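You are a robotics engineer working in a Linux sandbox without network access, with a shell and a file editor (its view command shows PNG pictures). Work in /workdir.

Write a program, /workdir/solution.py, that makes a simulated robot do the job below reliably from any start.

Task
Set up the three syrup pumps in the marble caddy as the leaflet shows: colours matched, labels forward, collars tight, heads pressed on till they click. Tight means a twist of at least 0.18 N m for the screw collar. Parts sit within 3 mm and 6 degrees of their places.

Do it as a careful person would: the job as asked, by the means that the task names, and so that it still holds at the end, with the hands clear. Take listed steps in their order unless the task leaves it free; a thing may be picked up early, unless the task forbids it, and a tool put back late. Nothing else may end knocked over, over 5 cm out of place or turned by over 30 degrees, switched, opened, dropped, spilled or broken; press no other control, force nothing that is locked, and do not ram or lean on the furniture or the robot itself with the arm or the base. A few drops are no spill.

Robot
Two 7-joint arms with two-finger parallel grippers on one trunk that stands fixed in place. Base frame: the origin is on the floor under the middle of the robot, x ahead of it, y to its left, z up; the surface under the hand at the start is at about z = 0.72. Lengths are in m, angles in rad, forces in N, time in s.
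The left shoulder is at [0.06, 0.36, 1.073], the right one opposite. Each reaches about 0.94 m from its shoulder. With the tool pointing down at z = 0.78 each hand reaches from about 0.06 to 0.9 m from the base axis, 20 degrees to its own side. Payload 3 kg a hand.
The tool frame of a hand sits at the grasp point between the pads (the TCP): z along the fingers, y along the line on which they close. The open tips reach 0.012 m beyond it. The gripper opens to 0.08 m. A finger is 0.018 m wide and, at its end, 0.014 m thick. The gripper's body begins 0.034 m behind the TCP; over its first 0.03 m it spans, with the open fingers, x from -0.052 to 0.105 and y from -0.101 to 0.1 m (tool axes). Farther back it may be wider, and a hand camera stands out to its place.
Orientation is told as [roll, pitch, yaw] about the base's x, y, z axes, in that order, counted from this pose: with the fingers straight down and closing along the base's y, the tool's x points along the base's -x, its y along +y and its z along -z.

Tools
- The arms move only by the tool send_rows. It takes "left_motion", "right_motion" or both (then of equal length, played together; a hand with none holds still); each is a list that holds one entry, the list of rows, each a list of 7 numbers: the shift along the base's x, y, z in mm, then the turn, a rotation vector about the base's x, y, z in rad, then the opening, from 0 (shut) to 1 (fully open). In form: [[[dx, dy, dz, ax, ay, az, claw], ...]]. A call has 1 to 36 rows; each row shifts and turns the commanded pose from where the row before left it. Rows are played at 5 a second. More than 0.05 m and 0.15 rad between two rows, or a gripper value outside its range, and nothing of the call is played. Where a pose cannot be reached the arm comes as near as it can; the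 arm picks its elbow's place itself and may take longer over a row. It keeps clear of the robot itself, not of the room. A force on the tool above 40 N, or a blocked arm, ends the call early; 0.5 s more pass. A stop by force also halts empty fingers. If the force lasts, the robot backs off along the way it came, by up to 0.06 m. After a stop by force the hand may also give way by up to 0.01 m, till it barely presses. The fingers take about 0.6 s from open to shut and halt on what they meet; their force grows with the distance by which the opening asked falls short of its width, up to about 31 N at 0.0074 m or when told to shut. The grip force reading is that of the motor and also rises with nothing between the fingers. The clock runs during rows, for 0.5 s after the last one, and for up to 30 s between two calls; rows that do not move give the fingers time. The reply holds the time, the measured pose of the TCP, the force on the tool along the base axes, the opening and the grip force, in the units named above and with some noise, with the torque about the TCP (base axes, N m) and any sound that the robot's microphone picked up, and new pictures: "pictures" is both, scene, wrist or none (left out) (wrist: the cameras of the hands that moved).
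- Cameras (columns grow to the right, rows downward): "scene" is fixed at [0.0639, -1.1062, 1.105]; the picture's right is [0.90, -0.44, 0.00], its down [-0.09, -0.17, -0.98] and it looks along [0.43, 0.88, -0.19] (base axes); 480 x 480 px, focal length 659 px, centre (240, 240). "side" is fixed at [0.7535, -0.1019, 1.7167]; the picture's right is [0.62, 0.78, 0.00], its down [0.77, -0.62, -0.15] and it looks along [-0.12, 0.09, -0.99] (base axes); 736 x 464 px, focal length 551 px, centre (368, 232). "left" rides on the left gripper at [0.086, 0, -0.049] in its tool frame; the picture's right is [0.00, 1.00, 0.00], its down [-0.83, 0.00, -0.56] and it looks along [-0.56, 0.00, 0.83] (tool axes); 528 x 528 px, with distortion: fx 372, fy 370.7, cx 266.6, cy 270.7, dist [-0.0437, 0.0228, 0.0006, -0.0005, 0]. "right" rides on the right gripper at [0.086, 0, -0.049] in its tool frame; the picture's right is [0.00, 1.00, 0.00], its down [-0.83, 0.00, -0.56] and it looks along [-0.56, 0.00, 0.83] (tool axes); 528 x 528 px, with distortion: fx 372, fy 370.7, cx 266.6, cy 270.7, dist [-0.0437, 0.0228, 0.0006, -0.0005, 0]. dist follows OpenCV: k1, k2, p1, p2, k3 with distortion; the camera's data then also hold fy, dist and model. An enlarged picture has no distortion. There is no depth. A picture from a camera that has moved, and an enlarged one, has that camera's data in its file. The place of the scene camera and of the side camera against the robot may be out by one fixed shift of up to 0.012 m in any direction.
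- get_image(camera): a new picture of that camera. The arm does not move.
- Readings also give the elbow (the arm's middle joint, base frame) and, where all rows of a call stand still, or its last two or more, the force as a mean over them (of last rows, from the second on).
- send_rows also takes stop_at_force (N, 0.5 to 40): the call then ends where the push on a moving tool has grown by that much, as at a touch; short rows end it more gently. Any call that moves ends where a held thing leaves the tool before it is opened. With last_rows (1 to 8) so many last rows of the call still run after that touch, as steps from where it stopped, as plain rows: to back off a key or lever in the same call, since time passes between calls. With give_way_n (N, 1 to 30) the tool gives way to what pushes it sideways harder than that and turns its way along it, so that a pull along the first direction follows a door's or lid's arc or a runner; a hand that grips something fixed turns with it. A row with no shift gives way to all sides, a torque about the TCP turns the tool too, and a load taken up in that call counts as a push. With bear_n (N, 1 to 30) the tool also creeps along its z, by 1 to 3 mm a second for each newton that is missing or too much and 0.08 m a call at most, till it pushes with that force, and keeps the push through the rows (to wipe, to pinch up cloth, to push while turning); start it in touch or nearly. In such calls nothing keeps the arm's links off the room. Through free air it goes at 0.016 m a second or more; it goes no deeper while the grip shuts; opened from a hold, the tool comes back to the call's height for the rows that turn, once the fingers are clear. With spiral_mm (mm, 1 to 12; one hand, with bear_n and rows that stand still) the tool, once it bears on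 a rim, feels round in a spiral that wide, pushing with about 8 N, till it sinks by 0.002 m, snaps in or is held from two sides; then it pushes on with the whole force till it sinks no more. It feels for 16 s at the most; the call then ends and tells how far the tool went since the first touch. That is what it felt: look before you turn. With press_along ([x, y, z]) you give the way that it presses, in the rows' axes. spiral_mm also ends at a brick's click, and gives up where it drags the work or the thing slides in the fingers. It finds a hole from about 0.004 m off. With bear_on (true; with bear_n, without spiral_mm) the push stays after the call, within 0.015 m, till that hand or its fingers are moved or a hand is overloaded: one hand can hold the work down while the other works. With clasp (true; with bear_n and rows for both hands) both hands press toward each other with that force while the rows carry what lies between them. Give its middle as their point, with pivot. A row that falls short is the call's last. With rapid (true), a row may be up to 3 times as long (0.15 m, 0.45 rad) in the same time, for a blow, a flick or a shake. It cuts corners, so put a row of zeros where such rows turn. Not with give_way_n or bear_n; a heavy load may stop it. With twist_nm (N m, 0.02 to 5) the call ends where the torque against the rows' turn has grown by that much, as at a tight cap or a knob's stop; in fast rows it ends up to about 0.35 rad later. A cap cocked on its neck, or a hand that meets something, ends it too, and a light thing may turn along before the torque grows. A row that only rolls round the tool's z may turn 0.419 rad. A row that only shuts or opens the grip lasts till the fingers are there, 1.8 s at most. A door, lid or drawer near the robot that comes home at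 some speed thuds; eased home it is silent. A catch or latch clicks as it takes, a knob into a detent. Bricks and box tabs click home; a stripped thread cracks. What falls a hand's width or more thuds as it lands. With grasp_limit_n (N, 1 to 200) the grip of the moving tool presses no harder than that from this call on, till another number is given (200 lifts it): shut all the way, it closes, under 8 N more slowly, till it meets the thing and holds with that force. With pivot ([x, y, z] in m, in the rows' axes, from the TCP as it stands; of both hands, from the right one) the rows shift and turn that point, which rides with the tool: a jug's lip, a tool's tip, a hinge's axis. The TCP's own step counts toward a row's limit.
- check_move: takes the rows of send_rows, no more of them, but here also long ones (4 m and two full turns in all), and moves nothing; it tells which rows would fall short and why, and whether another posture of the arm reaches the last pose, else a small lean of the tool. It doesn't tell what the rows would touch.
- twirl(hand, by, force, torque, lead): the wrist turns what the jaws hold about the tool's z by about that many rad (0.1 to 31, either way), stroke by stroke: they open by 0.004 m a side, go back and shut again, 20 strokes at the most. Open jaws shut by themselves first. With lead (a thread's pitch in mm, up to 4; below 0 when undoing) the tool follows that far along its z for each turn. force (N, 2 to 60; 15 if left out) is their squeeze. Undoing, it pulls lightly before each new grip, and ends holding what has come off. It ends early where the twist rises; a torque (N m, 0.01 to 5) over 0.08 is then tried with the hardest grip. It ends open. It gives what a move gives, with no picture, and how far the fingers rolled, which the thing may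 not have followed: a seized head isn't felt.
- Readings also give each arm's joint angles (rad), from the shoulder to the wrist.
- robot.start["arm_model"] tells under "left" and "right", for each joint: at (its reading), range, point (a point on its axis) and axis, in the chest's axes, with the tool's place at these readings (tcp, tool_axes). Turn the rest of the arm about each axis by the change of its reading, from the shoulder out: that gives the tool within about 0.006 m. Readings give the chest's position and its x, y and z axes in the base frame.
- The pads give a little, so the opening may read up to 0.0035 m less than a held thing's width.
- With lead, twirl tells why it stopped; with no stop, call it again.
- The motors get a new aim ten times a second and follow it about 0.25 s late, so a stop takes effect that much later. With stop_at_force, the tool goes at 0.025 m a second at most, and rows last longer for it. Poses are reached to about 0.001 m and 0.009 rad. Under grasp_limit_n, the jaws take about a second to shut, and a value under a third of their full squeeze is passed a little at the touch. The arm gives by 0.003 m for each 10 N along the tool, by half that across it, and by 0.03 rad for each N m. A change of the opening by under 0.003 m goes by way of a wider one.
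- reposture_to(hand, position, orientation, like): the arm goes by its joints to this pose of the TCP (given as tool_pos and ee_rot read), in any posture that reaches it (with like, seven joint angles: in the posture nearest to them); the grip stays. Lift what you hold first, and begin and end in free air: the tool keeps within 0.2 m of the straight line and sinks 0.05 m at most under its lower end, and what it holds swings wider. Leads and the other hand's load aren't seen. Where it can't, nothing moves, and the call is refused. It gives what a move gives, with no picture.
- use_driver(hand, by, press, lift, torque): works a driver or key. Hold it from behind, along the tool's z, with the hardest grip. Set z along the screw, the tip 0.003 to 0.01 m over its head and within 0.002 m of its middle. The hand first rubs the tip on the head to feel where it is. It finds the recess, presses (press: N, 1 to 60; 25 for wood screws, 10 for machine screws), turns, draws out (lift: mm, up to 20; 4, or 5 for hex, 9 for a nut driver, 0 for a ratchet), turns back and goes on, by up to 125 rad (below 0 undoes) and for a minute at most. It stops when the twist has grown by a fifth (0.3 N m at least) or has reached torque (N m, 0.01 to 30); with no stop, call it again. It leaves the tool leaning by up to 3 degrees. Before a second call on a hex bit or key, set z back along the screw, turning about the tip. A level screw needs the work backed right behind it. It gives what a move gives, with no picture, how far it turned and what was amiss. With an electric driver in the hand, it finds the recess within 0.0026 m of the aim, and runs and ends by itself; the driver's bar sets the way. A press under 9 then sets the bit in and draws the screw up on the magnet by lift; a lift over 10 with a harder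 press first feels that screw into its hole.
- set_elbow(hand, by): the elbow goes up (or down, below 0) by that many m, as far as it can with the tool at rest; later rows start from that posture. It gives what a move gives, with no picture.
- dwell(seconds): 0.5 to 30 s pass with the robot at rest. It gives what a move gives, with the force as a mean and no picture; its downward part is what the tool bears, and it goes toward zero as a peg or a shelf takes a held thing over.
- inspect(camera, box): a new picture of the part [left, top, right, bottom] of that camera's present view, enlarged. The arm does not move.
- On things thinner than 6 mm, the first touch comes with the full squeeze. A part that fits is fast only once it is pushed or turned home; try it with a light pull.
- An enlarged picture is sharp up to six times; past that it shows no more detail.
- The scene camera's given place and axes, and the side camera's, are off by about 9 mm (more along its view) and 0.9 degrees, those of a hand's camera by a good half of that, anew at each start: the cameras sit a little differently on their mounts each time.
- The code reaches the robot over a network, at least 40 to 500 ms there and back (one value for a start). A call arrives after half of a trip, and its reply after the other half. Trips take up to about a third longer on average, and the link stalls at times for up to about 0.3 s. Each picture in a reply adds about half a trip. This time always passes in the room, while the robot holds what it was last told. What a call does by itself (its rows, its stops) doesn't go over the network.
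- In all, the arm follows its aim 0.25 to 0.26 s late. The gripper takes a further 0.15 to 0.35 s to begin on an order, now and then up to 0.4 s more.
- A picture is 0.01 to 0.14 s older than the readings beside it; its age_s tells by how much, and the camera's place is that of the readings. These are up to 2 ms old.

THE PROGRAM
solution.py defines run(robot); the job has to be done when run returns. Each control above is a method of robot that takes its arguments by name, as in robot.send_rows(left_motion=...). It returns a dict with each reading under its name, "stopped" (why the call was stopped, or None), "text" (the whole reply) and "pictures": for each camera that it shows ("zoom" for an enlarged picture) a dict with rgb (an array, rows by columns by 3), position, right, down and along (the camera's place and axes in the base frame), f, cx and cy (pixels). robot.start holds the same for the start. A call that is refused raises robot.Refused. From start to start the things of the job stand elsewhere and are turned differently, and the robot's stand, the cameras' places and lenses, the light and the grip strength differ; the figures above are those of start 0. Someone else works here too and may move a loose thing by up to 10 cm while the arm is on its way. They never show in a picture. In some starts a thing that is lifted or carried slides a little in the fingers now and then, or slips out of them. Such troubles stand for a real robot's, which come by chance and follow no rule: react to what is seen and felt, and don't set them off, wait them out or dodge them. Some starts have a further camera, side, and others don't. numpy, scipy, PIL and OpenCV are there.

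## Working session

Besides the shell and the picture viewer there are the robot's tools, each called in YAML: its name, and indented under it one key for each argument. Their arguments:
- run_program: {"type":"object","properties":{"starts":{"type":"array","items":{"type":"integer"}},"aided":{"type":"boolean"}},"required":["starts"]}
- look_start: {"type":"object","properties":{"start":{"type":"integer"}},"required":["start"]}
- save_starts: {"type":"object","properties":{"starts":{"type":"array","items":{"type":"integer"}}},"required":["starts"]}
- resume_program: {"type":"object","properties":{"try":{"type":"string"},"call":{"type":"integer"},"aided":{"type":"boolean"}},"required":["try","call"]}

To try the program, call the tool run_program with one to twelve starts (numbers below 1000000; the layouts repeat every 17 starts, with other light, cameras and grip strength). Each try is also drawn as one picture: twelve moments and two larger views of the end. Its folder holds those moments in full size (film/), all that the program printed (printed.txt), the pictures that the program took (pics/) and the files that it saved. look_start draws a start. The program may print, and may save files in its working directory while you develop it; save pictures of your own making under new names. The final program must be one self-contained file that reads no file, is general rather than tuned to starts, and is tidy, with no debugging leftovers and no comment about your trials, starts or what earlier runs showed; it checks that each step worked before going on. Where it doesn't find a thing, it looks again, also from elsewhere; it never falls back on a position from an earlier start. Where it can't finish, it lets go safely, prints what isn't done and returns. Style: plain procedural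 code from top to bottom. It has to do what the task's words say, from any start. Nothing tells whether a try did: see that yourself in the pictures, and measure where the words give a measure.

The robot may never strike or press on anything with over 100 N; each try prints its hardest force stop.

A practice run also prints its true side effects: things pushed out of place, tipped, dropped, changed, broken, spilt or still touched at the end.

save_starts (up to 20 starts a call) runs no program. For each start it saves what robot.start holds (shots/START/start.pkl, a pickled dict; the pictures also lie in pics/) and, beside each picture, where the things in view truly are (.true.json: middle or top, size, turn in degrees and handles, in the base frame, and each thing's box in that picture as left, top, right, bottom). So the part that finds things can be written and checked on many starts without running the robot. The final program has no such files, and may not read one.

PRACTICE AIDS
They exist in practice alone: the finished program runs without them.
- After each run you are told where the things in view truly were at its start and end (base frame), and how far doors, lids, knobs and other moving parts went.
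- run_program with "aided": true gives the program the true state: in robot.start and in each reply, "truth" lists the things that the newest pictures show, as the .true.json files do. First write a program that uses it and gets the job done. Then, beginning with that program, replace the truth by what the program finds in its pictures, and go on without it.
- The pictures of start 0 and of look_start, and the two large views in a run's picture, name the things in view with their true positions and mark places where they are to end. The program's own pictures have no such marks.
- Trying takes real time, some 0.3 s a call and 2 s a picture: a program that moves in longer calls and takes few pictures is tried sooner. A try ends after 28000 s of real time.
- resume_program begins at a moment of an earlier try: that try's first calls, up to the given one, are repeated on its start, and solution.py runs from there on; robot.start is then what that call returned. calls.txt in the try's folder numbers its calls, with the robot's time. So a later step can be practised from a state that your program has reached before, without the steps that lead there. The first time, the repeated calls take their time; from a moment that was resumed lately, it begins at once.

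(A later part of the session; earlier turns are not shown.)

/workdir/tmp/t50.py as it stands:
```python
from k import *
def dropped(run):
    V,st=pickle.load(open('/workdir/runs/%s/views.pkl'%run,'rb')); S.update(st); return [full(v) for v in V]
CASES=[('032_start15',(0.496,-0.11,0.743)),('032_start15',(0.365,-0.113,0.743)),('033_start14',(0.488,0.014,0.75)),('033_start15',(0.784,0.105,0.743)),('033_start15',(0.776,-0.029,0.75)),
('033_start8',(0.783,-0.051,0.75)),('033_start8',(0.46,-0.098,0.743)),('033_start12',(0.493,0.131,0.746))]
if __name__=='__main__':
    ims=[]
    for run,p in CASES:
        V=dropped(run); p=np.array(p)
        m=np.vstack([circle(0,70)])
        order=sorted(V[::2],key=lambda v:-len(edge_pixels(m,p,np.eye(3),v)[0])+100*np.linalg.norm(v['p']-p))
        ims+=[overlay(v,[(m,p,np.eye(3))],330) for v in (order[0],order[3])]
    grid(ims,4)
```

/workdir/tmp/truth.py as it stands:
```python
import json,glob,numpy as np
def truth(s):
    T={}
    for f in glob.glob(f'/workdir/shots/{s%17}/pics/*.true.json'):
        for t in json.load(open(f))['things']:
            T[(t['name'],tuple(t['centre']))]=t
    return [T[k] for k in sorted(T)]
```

```bash
cd /workdir; for s in 75 79 81 86 89 95; do echo == $s; grep -E "TROUBLE|reply|END|SLID" runs/037_start$s/out.txt | cut -c1-220; done; echo; tail -90 runs/037_start88/out.txt | cut -c1-240
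```

```text
== 75
 308   86     reply: stopped in row 2 (right hand): the held thing left the tool; the commanded pose is now the measured one thud
 308   86 TROUBLE stopped in row 2 (right hand): the held thing left the tool; the commanded pose is now the measured one 
 912  301   SLID
1044  365   SLID
1991  770     reply: None snap
2092  811     reply: None snap
2191  850     reply: None snap
2209  855 END real 2052 s cpu 255 15 done
== 79
 597  277 TROUBLE the caramel ring isn't where it was 
1626  784     reply: None snap
1701  824     reply: None snap
1779  868     reply: None snap
1794  873 END real 1843 s cpu 257 15 done
== 81
1364  695     reply: None snap
1498  765     reply: None snap
1652  836     reply: None snap
1666  841 END real 1690 s cpu 169 15 done
== 86
 384  141   SLID
1472  724     reply: None snap
1550  762     reply: None snap
1706  827     reply: None snap
1720  832 END real 1722 s cpu 182 15 done
== 89
 306  113   SLID
1019  521   SLID
1385  707     reply: None snap
1479  754     reply: None snap
1609  815     reply: None snap
1623  820 END real 1686 s cpu 185 15 done
== 95
1459  713     reply: None snap
1540  754     reply: None snap
1609  791     reply: None snap
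1623  796 END real 1629 s cpu 180 15 done

3034 1131   straighten [0.154, 0.14, 0.044, 1.784, 0.037, 1.415, 0.187] None
3039 1133   travel left [0.46  0.275 1.08 ] [ 0.   0.4 -0. ] miss [-0.4 -0.3 -0.1] [ 0.002  0.005 -0.   ] [0.14, -0.175, 0.035, 2.199, 0.072, 1.517, 0.154]
3102 1152   find caddy [0.82  0.536 0.428]
3102 1152   stack the chocolate head 1.10
3102 1152   stack the caramel head 0.93
3102 1152   stack the vanilla collar 0.87
3102 1152   find head [0.75  0.565 0.521 0.512 0.497 0.486 0.419 0.404 0.383 0.362]
3102 1152   shades []
3102 1152   shades []
3102 1152 stock table 0.7195 [0, 1, 2] 
   a caddy [802.91  -13.752 719.465] 83 
   the caramel bottle [803.289 -13.565 729.465] 83 
   the chocolate bottle [791.771 -97.368 729.465] 83 
   the vanilla bottle [814.206  71.43  729.465] 83 
   the vanilla pump [814.532  70.612 745.465] -50 
   the chocolate pump [791.919 -97.718 745.465] 25 
   the caramel pump [803.008 -13.142 745.465] 10 
   the chocolate collar [792.457 -97.998 843.265] -15 
   the caramel collar [802.747 -13.522 843.265] -20 
   the vanilla collar [813.647  70.599 843.265] 56 
   the vanilla ring [813.863  71.278 829.465] 95 
   the caramel ring [802.805 -12.59  829.465] -20 
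   the chocolate ring [791.881 -97.495 829.465] 20 
   the caramel head [803.139 -13.84  877.465] 81 
   the chocolate head [792.885 -98.378 877.465] 82 
   a head [719.212 -53.903 719.465] -75
3102 1152 transfer a head [ 0.719 -0.054  0.719] {'cost': 3.35, 'hand': 'right', 'pitch': -0.3, 'grip': 'head', 'pick_yaw': 0.09, 'place_yaw': 1.31, 'spot': [0.47, -0.1, 0.72]}
3151 1156   over (array([ 0.719, -0.053,  0.875]), array([ 0.002, -0.3  ,  0.094])) [-1.894, -1.009, 2.168, 1.642, 1.014, 0.738, -0.175]
3159 1158   straighten [0.353, -0.058, 0.093, 2.101, -0.052, 0.955, 0.387] None
3166 1160   travel right [ 0.719 -0.054  0.825] [ 0.    -0.3    0.087] miss [0.388 0.603 0.135] [-0.002 -0.004 -0.   ] [0.487, 0.764, -0.054, 1.688, -0.176, 0.412, 0.518]
3166 1160   confirm a head 0.66 0.66 [ 0.719 -0.053  0.719] shift [-0.171  0.804  0.   ] -7.2 #145
3166 1160 transfer a head [ 0.719 -0.053  0.719] {'cost': 2.88, 'hand': 'right', 'pitch': -0.2, 'grip': 'head', 'pick_yaw': 5.93, 'place_yaw': 7.5, 'spot': [0.47, -0.1, 0.72]}
3177 1163   travel right [ 0.719 -0.053  0.825] [ 0.    -0.2   -0.349] miss [ 0.159 -0.201  0.035] [ 0.002 -0.004 -0.003] [0.572, 0.805, -0.14, 1.571, -0.084, 0.635, 0.899]
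3177 1163   confirm a head 0.75 0.75 [ 0.719 -0.053  0.719] shift [-0.098 -0.382  0.   ] 4.3 #146
3177 1163 transfer a head [ 0.719 -0.053  0.719] {'cost': 3.36, 'hand': 'right', 'pitch': -0.3, 'grip': 'head', 'pick_yaw': 0.09, 'place_yaw': 1.31, 'spot': [0.47, -0.1, 0.72]}
3188 1166   travel right [ 0.719 -0.053  0.825] [ 0.    -0.3    0.087] miss [-0.843  0.48  -0.865] [ 0.001 -0.006 -0.007] [0.494, 0.763, -0.061, 1.695, -0.173, 0.403, 0.527]
3188 1166   confirm a head 0.68 0.68 [ 0.719 -0.053  0.719] shift [-0.096  0.299  0.   ] -4.6 #147
3188 1166 transfer a head [ 0.719 -0.053  0.719] {'cost': 2.88, 'hand': 'right', 'pitch': -0.2, 'grip': 'head', 'pick_yaw': 5.93, 'place_yaw': 7.5, 'spot': [0.47, -0.1, 0.72]}
3199 1169   travel right [ 0.719 -0.053  0.825] [ 0.    -0.2   -0.349] miss [0.153 0.481 0.535] [ 0.     0.003 -0.003] [0.572, 0.805, -0.138, 1.566, -0.077, 0.644, 0.894]
3199 1169   confirm a head 0.76 0.76 [ 0.719 -0.053  0.719] shift [ 0.086 -0.037  0.   ] 4.5 #148
3199 1169 transfer a head [ 0.719 -0.053  0.719] {'cost': 3.03, 'hand': 'right', 'pitch': -0.2, 'grip': 'head', 'pick_yaw': 5.93, 'place_yaw': 7.5, 'spot': [0.47, -0.1, 0.72]}
3209 1172   travel right [ 0.719 -0.053  0.825] [ 0.    -0.2   -0.349] miss [0.367 0.718 0.735] [ 0.002 -0.004  0.002] [0.574, 0.803, -0.14, 1.571, -0.082, 0.635, 0.894]
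3209 1172   confirm a head 0.74 0.74 [ 0.719 -0.054  0.719] shift [ 0.13  -0.603  0.   ] -0.6 #149
3214 1173   confirm a head 0.58 0.36 [ 0.719 -0.054  0.719] shift [0.15  0.113 0.   ] 0.3 #150
3214 1173 TROUBLE a head isn't where it was 
3215 1174   scene 0.0421 (array([ 0.719, -0.053,  0.762]), array([ 0.002, -0.204, -0.347])) #151
3303 1199   travel left [0.441 0.295 1.08 ] [0.  0.4 0.1] miss [0.502 0.325 0.1  ] [-0.002  0.003 -0.004] [-0.464, -0.286, 0.543, 2.265, 0.199, 1.529, 0.079]
3367 1218   find caddy [0.833 0.649 0.432]
3367 1218   stack the chocolate head 0.96
3367 1218   stack the caramel head 0.91
3367 1218   stack the vanilla collar 0.88
3367 1218   find head [0.742 0.586 0.567 0.505 0.434 0.428 0.409 0.398 0.355 0.353]
3367 1218   shades []
3367 1218   shades []
3367 1218 stock table 0.7195 [0, 1, 2] 
   a caddy [802.88  -13.218 719.465] 83 
   the caramel bottle [803.289 -13.565 729.465] 83 
   the chocolate bottle [791.771 -97.368 729.465] 83 
   the vanilla bottle [814.206  71.43  729.465] 83 
   the vanilla pump [814.532  70.612 745.465] -50 
   the chocolate pump [791.919 -97.718 745.465] 25 
   the caramel pump [803.008 -13.142 745.465] 10 
   the chocolate collar [792.457 -97.998 843.265] -15 
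   the caramel collar [802.747 -13.522 843.265] -20 
   the vanilla collar [813.647  70.599 843.265] 56 
   the vanilla ring [813.863  71.278 829.465] 95 
   the caramel ring [802.805 -12.59  829.465] -20 
   the chocolate ring [791.881 -97.495 829.465] 20 
   the caramel head [803.139 -13.84  877.465] 81 
   the chocolate head [792.885 -98.378 877.465] 82 
   a head [719.16  -54.188 719.465] -75
3367 1218 transfer a head [ 0.719 -0.054  0.719] {'cost': 3.31, 'hand': 'right', 'pitch': -0.3, 'grip': 'head', 'pick_yaw': 0.09, 'place_yaw': 1.13, 'spot': [0.57, -0.11, 0.72]}
3419 1223   travel right [ 0.719 -0.054  0.825] [ 0.    -0.3    0.087] miss [ 0.44  -0.712 -0.665] [ 0.003 -0.002 -0.   ] [0.251, 0.78, 0.199, 1.672, -0.517, 0.457, 0.723]
3419 1223   confirm a head 0.72 0.72 [ 0.719 -0.053  0.719] shift [-0.103  1.12   0.   ] -6.7 #152
3419 1223 transfer a head [ 0.719 -0.053  0.719] {'cost': 2.84, 'hand': 'right', 'pitch': -0.2, 'grip': 'head', 'pick_yaw': 5.93, 'place_yaw': 7.5, 'spot': [0.57, -0.11, 0.72]}
3431 1226   travel right [ 0.719 -0.053  0.825] [ 0.    -0.2   -0.349] miss [ 0.643 -0.332  0.035] [-0.002 -0.001  0.009] [0.321, 0.81, 0.157, 1.553, -0.41, 0.679, 1.07]
3431 1226   confirm a head 0.75 0.75 [ 0.719 -0.054  0.719] shift [ 0.22  -0.685  0.   ] 3.8 #153
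3431 1226 transfer a head [ 0.719 -0.054  0.719] {'cost': 3.31, 'hand': 'right', 'pitch': -0.3, 'grip': 'head', 'pick_yaw': 0.09, 'place_yaw': 1.13, 'spot': [0.57, -0.11, 0.72]}
3443 1229   travel right [ 0.719 -0.054  0.825] [ 0.    -0.3    0.087] miss [-0.377 -0.447 -0.365] [-0.002 -0.002 -0.001] [0.26, 0.778, 0.192, 1.67, -0.517, 0.463, 0.73]
3443 1229   confirm a head 0.71 0.71 [ 0.719 -0.053  0.719] shift [-0.53   0.653  0.   ] -3.8 #154
3443 1229 transfer a head [ 0.719 -0.053  0.719] {'cost': 2.84, 'hand': 'right', 'pitch': -0.2, 'grip': 'head', 'pick_yaw': 5.93, 'place_yaw': 7.5, 'spot': [0.57, -0.11, 0.72]}
3454 1232   travel right [ 0.719 -0.053  0.825] [ 0.    -0.2   -0.349] miss [-0.047 -0.799 -0.165] [0.005 0.003 0.003] [0.319, 0.806, 0.157, 1.56, -0.401, 0.674, 1.068]
3454 1232   confirm a head 0.72 0.72 [ 0.719 -0.054  0.719] shift [ 0.024 -0.659  0.   ] 3.9 #155
3454 1232 transfer a head [ 0.719 -0.054  0.719] {'cost': 2.98, 'hand': 'right', 'pitch': -0.2, 'grip': 'head', 'pick_yaw': 5.93, 'place_yaw': 7.5, 'spot': [0.57, -0.11, 0.72]}
3464 1235   travel right [ 0.719 -0.054  0.825] [ 0.    -0.2   -0.349] miss [ 0.229 -0.34   0.635] [-0.009  0.001  0.004] [0.332, 0.806, 0.145, 1.552, -0.398, 0.688, 1.068]
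3464 1235   confirm a head 0.73 0.73 [ 0.719 -0.054  0.719] shift [0.069 0.233 0.   ] 0.0 #156
3468 1236   confirm a head 0.57 0.36 [ 0.719 -0.054  0.719] shift [ 0.366 -0.011  0.   ] -0.1 #157
3468 1236 TROUBLE a head isn't where it was 
3470 1237   scene 0.042 (array([ 0.718, -0.053,  0.762]), array([ 0.003, -0.196, -0.347])) #158
3482 1240 END real 2978 s cpu 396 14 done
```

View /workdir/runs/037_start88/film.png

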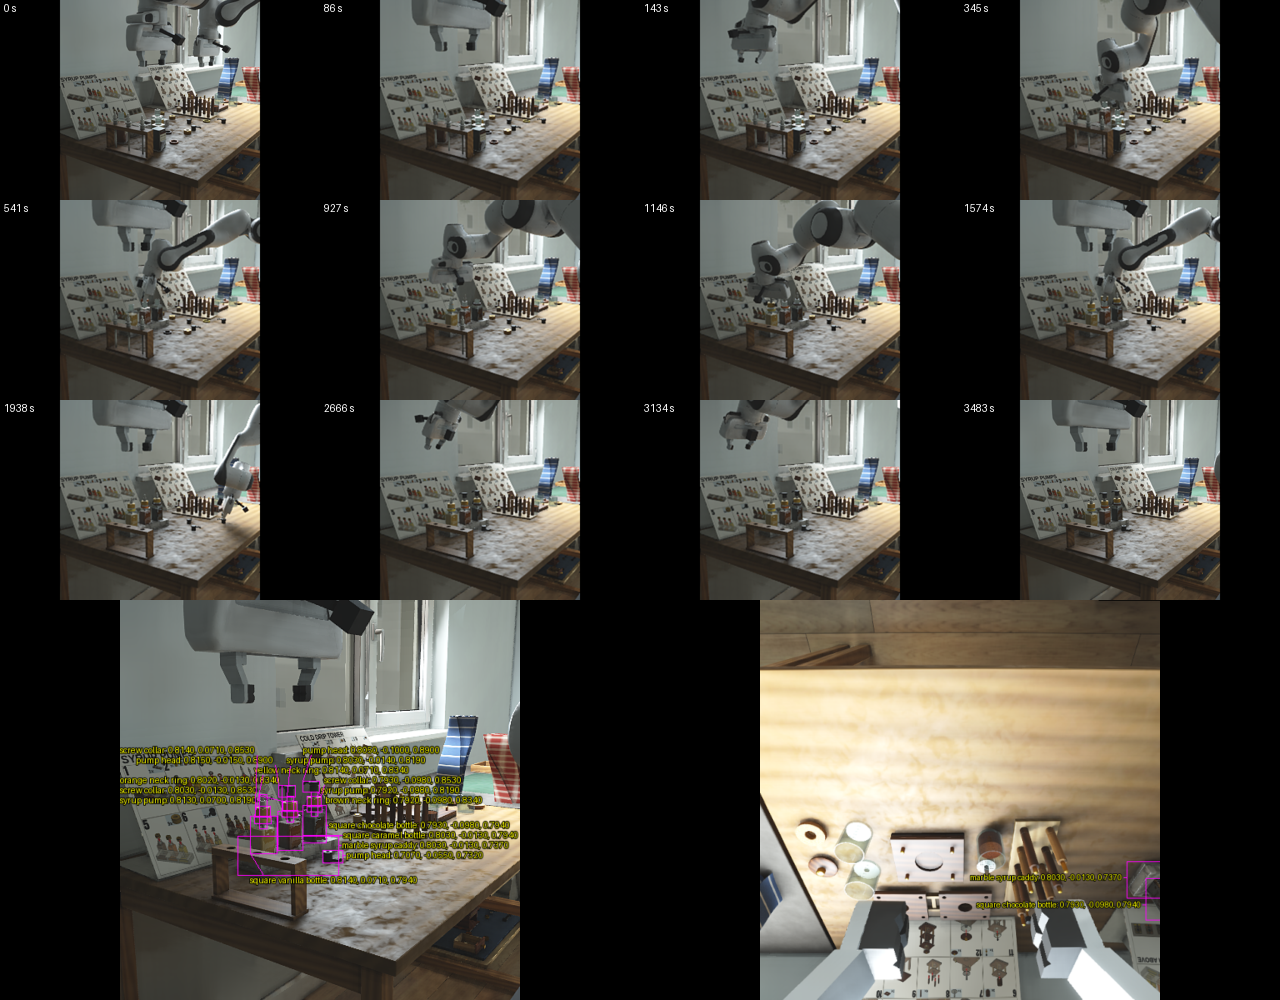

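```bash
cd /workdir; cat tmp/t22.py; cat tmp/k.py; cat tmp/t52.py; cat tmp/lib.py | head -60; ls runs/037_start88; ls runs/037_start88/pics | tail -20
```

```text
from k import *
# usage: run idx[+idx] ... ; overlays
run=sys.argv[1]; K=kept(run); ims=[]
half=float(os.environ.get('HALF',0)) or None
for a in sys.argv[2:]:
    if a.startswith('r'): K=kept(a[1:]); continue
    items=[]
    for i in map(int,a.split('+')):
        kind,p,R,v=K[i]
        M=LIFTED_PUMP if (kind=='pump' and v['width']<0.016) else NEAR_PUMP if kind=='pump' else MODELS[kind]
        if not items: v0=v
        else:
            if kind=='caddy': M=M[np.linalg.norm((p+M[:,:3]@R.T/1000-items[0][1])[:,:2],axis=1)<0.045]
            if kind=='bottle': M=MOUTH
        items.append((M,p,R))
    ims.append(overlay(v0,items,size=int(os.environ.get('SIZE',640)),half=half))
grid(ims,int(os.environ.get('COLS',3)))
import sys; sys.path.insert(0,'/workdir/tmp')
from lib import *
def kept(run):
    K=pickle.load(open(glob.glob('/workdir/runs/%s*/kept.pkl'%run)[0],'rb'))
    return K
def full(v):
    v=dict(v); v['log']=cv2.GaussianBlur(np.log(v['rgb'].astype(np.float32)+10),(0,0),0.7); v['field']=edge_field(v['log']); return v
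from t50 import *
def short(pl): return {key: np.round(value, 2).tolist() if isinstance(value, (float, np.ndarray)) else value for key, value in pl.items()}
for run in sys.argv[1:]:
    c='/workdir/tmp/st_%s.pkl'%run
    if os.path.exists(c): S.update(pickle.load(open(c,'rb')))
    else:
        V=dropped(run); S['reply']={'t':0}; find_parts(V)
        points, top = raised_points(V, S["table"]), height_map(S["things"], clutter=False)
        fringe = np.where(widened(top, 0.03)[cells(points)] > 0, S["table"] + 0.025, 0)
        S["clutter"] = points[points[:, 2] > np.maximum(widened(top, 0.016)[cells(points)] + 0.012, fringe)]
        pickle.dump(dict(S),open(c,'wb'))
    print(run)
    for _ in range(6):
        if not fallen('bottle'): break
        t,pl=next_transfer('bottle'); print('  ',name(t),t['p'],'%.0f'%np.degrees(heading(t['R'])),short(pl),flush=True)
        if pl['cost']==np.inf: S['things']=others(t); continue
        t.update(p=pl['spot'],R=spin(pl['place_yaw']-pl['pick_yaw'])@t['R'],moves=t['moves']+1)
        if 'upright' in pl: t['kind']='bottle'
import sys,glob,pickle,time,os
for f in sorted(glob.glob('/workdir/src/[a-z]_*.py')): exec(compile(open(f).read(),f,'exec'))
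from truth import truth
def note(*a,keep=None): print(*a)
np.set_printoptions(precision=2,suppress=True,linewidth=220)
SETS={int(d.split('start')[1])%17:d for d in glob.glob('/workdir/runs/01[234]_start*')}
def load(l):
    d=SETS[l]; S['mount']={h:np.zeros(6) for h in HANDS}; c=d+'/mount.pkl'
    if os.path.exists(c): S['mount']=pickle.load(open(c,'rb'))
    V=[make_view(h,{'pictures':{h:pic},h+'_tool_pos':p,h+'_ee_rot':a,h+'_gripper_width':0.08}) for h,pic,p,a,q,e in pickle.load(open(d+'/log.pkl','rb'))]
    if not os.path.exists(c):
        t=time.time(); ok=calibrate(V); pickle.dump(S['mount'],open(c,'wb')); print(l,ok,'%.1f'%(time.time()-t),S['mount']['right']*1000,S['mount']['left']*1000)
    return V
def save(f,im): cv2.imwrite(f,np.ascontiguousarray(im[...,::-1]))
def grid(ims,cols,f='/workdir/tmp/a.png'):
    ims=list(ims)
    while len(ims)%cols: ims.append(ims[0]*0)
    save(f,np.vstack([np.hstack(ims[i:i+cols]) for i in range(0,len(ims),cols)]))
def true_things(l):
    T=[]
    for t in truth(l):
        n=t['name']; k=[w for w in ('caddy','bottle','ring','collar','head','pump') if w in n][0]
        p=np.array(t['centre'],float); p[2]-=t['size'][2]/2; y=np.radians(t['yaw'])
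        if k=='head': p[:2]-=0.0125*np.array([np.sin(y),-np.cos(y)])
        c=[i for i,w in enumerate((('choc','brown'),('caramel','orange'),('vanilla','yellow'))) if any(q in n for q in w)]
        T.append(dict(kind=k,p=p,yaw=y,colour=c[0] if c else None))
    return T
X0=np.array([-1.79,-1.11,1.77,2.25,-1.84,-5.47,1.45,1.97,10.57,2.16,-6.48,-9.24])/1000
def old(run,i,w=0.08):
    tag,h,pic,(p,R)=pickle.load(open('/workdir/runs/%s_start0/log.pkl'%run,'rb'))[i]
    S['mount']={'left':X0[:6],'right':X0[6:]}
    return make_view(h,{'pictures':{h:pic},h+'_tool_pos':p,h+'_ee_rot':Rotation.from_matrix(R).as_euler('xyz'),h+'_gripper_width':w})
def overlay(v,items,size=500,half=None,gain=True):
    px=[edge_pixels(m,p,R,v)[1] for m,p,R in items]; a=np.vstack(px)
    if not len(a): return np.zeros((size,size,3),np.uint8)
    c=(a.min(0)+a.max(0))/2; h=half or (a.max(0)-a.min(0)).max()/2*1.25+4; k=size/2/h
    im=cv2.warpAffine(v['rgb'],np.array([[k,0,size/2-k*c[0]],[0,k,size/2-k*c[1]]]),(size,size),flags=cv2.INTER_CUBIC)
    if gain: im=np.clip(255*(im/np.percentile(im,99.5))**0.7,0,255).astype(np.uint8)
    for q,col in zip(px,[(0,255,0),(255,0,255),(0,255,255),(255,0,0)]*4):
        for u in (q-c)*k+size/2: cv2.circle(im,(int(u[0]*16),int(u[1]*16)),16,col,-1,cv2.LINE_AA,4)
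    return im
calls.txt
film
film.png
kept.pkl
out.txt
pics
printed.txt
snaps.pkl
solution.py
959_right.json
959_right.png
960_right.json
960_right.png
971_right.json
971_right.png
976_right.json
976_right.png
981_left.json
981_left.png
982_left.json
982_left.png
991_left.json
991_left.png
992_left.json
992_left.png
998_right.json
998_right.png
999_right.json
999_right.png
```

```bash
cd /workdir; grep -n -B22 -A28 "held thing left" runs/037_start88/out.txt | cut -c1-200 | head -90; cd tmp; export OMP_NUM_THREADS=1 OPENBLAS_NUM_THREADS=1; SIZE=480 python t22.py 037_start88 145 149 150 154 156 157
```

```text
459-2108  888   turned 0.5 None
460-2110  889     reply: None snap
461-2110  889   press 17 snap z 177.9 [-3.3, -3.1, 16.9]
462-2118  892   seated 1.17 [-0.036 -0.077 -0.606]
463-2118  892   confirm the chocolate head 1.18 1.18 [ 0.793 -0.098  0.877] shift [-0.721 -0.121  0.   ] -0.1 #122
464-2118  892   askew -0.2
465-2118  892 transfer a head [ 0.605 -0.14   0.719] {'cost': 4.38, 'hand': 'right', 'pitch': 0.0, 'grip': 'spout', 'pick_yaw': 1.75, 'place_yaw': 1.75, 'spot': [0.51, -0.04, 0.72]}
466-2133  894   travel right [ 0.593 -0.143  0.825] [0.    0.    1.745] miss [-0.994  0.48   0.035] [0.002 0.002 0.006] [0.176, 0.48, 0.204, 2.122, -0.18, 0.559, -1.237]
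467-2133  894   confirm a head 1.25 1.25 [ 0.605 -0.139  0.719] shift [-0.176  0.597  0.   ] 2.0 #123
468-2138  895   confirm a head 1.34 1.29 [ 0.605 -0.139  0.719] shift [-0.022 -0.034  0.   ] 0.4 #124
469-2144  899   down [ 0.473 -0.188 -0.165] [-0.4, 0.1, 0.5]
470-2148  900   shut 0.0498 8.8
471-2160  904   travel right [ 0.498 -0.043  0.76 ] [0.    0.003 1.745] miss [-0.125  0.307  0.26 ] [-0.007 -0.001 -0.   ] [0.414, 0.572, 0.182, 2.211, -0.284, 0.374, -0.915]
472-2162  905   hold 0.0 1.09 1.09 0.0498 #125
473-2167  908   set down [ 0.184 -0.538 -0.043]
474-2173  910   confirm a head 1.29 1.29 [ 0.51  -0.04   0.719] shift [-0.015 -0.02   0.   ] 0.0 #126
475-2173  910 transfer a head [ 0.51  -0.04   0.719] {'cost': 1.78, 'hand': 'left', 'pitch': -0.2, 'grip': 'head', 'pick_yaw': 3.14, 'place_yaw': None, 'pocket': 2}
476-2197  915   travel left [ 0.51  -0.04   0.825] [ 0.    -0.2   -3.142] miss [ 0.031  0.275 -0.365] [0.    0.003 0.002] [1.297, 0.717, -0.66, 1.85, 0.679, 0.974, -2.875]
477-2197  915   confirm a head 1.21 1.21 [ 0.51  -0.041  0.719] shift [-0.399 -0.565  0.   ] -1.6 #127
478-2202  916   confirm a head 1.17 1.04 [ 0.51  -0.041  0.719] shift [-0.082 -0.207  0.   ] -0.1 #128
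479-2208  920   down [-0.488  0.147  0.435] [0.5, 0.2, 0.0]
480-2210  921   shut 0.0247 32.0
481:2220  924     reply: stopped in row 17 (left hand): the held thing left the tool; the commanded pose is now the measured one thud
482:2220  924 TROUBLE stopped in row 17 (left hand): the held thing left the tool; the commanded pose is now the measured one 
483-2221  925   scene 0.0 (array([ 0.638, -0.025,  0.954]), array([-0.002, -0.204, -1.918])) #129
484-2242  932   travel right [ 0.439 -0.325  1.08 ] [ 0.   0.4 -0.1] miss [ 0.398 -0.075 -0.5  ] [-0.002  0.     0.001] [-0.18, -0.269, 0.222, 2.29, 0.105, 1.513, 0.096]
485-2324  956   straighten [0.126, 0.138, 0.028, 1.787, 0.042, 1.412, 0.243] None
486-2329  958   travel left [0.441 0.295 1.08 ] [0.  0.4 0.1] miss [ 0.302 -0.275 -0.2  ] [ 0.002 -0.002  0.001] [0.108, -0.246, 0.016, 2.274, 0.089, 1.503, 0.201]
487-2393  977   find caddy [0.836 0.643 0.435]
488-2393  977   stack the chocolate head 0.98
489-2393  977   stack the caramel head 0.92
490-2393  977   stack the vanilla collar 0.86
491-2393  977   find head [0.739 0.561 0.546 0.484 0.437 0.427 0.414 0.405 0.363 0.344]
492-2393  977   shades []
493-2393  977   shades []
494-2393  977 stock table 0.7195 [0, 1, 2] 
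495-   a caddy [802.951 -13.548 719.465] 83 
496-   the caramel bottle [803.289 -13.565 729.465] 83 
497-   the chocolate bottle [791.771 -97.368 729.465] 83 
498-   the vanilla bottle [814.206  71.43  729.465] 83 
499-   the vanilla pump [814.532  70.612 745.465] -50 
500-   the chocolate pump [791.919 -97.718 745.465] 25 
501-   the caramel pump [803.008 -13.142 745.465] 10 
502-   the chocolate collar [792.457 -97.998 843.265] -15 
503-   the caramel collar [802.747 -13.522 843.265] -20 
504-   the vanilla collar [813.647  70.599 843.265] 56 
505-   the vanilla ring [813.863  71.278 829.465] 95 
506-   the caramel ring [802.805 -12.59  829.465] -20 
507-   the chocolate ring [791.881 -97.495 829.465] 20 
508-   the caramel head [803.139 -13.84  877.465] 81 
509-   the chocolate head [792.885 -98.378 877.465] 82 
510-   a head [719.1   -54.119 719.465] -74
```

View /workdir/tmp/a.png

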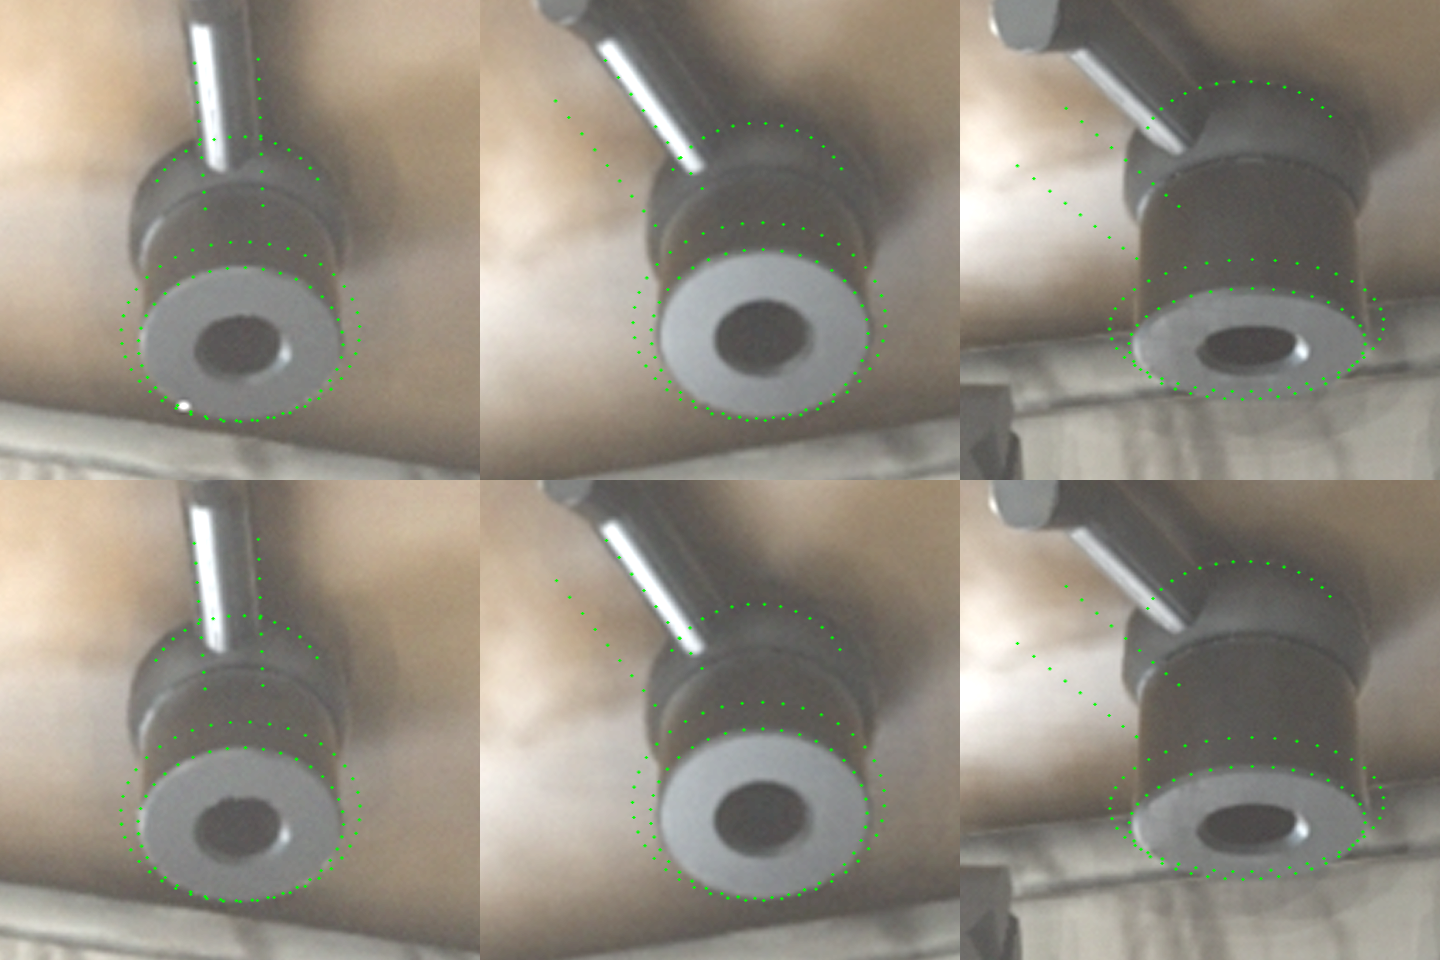

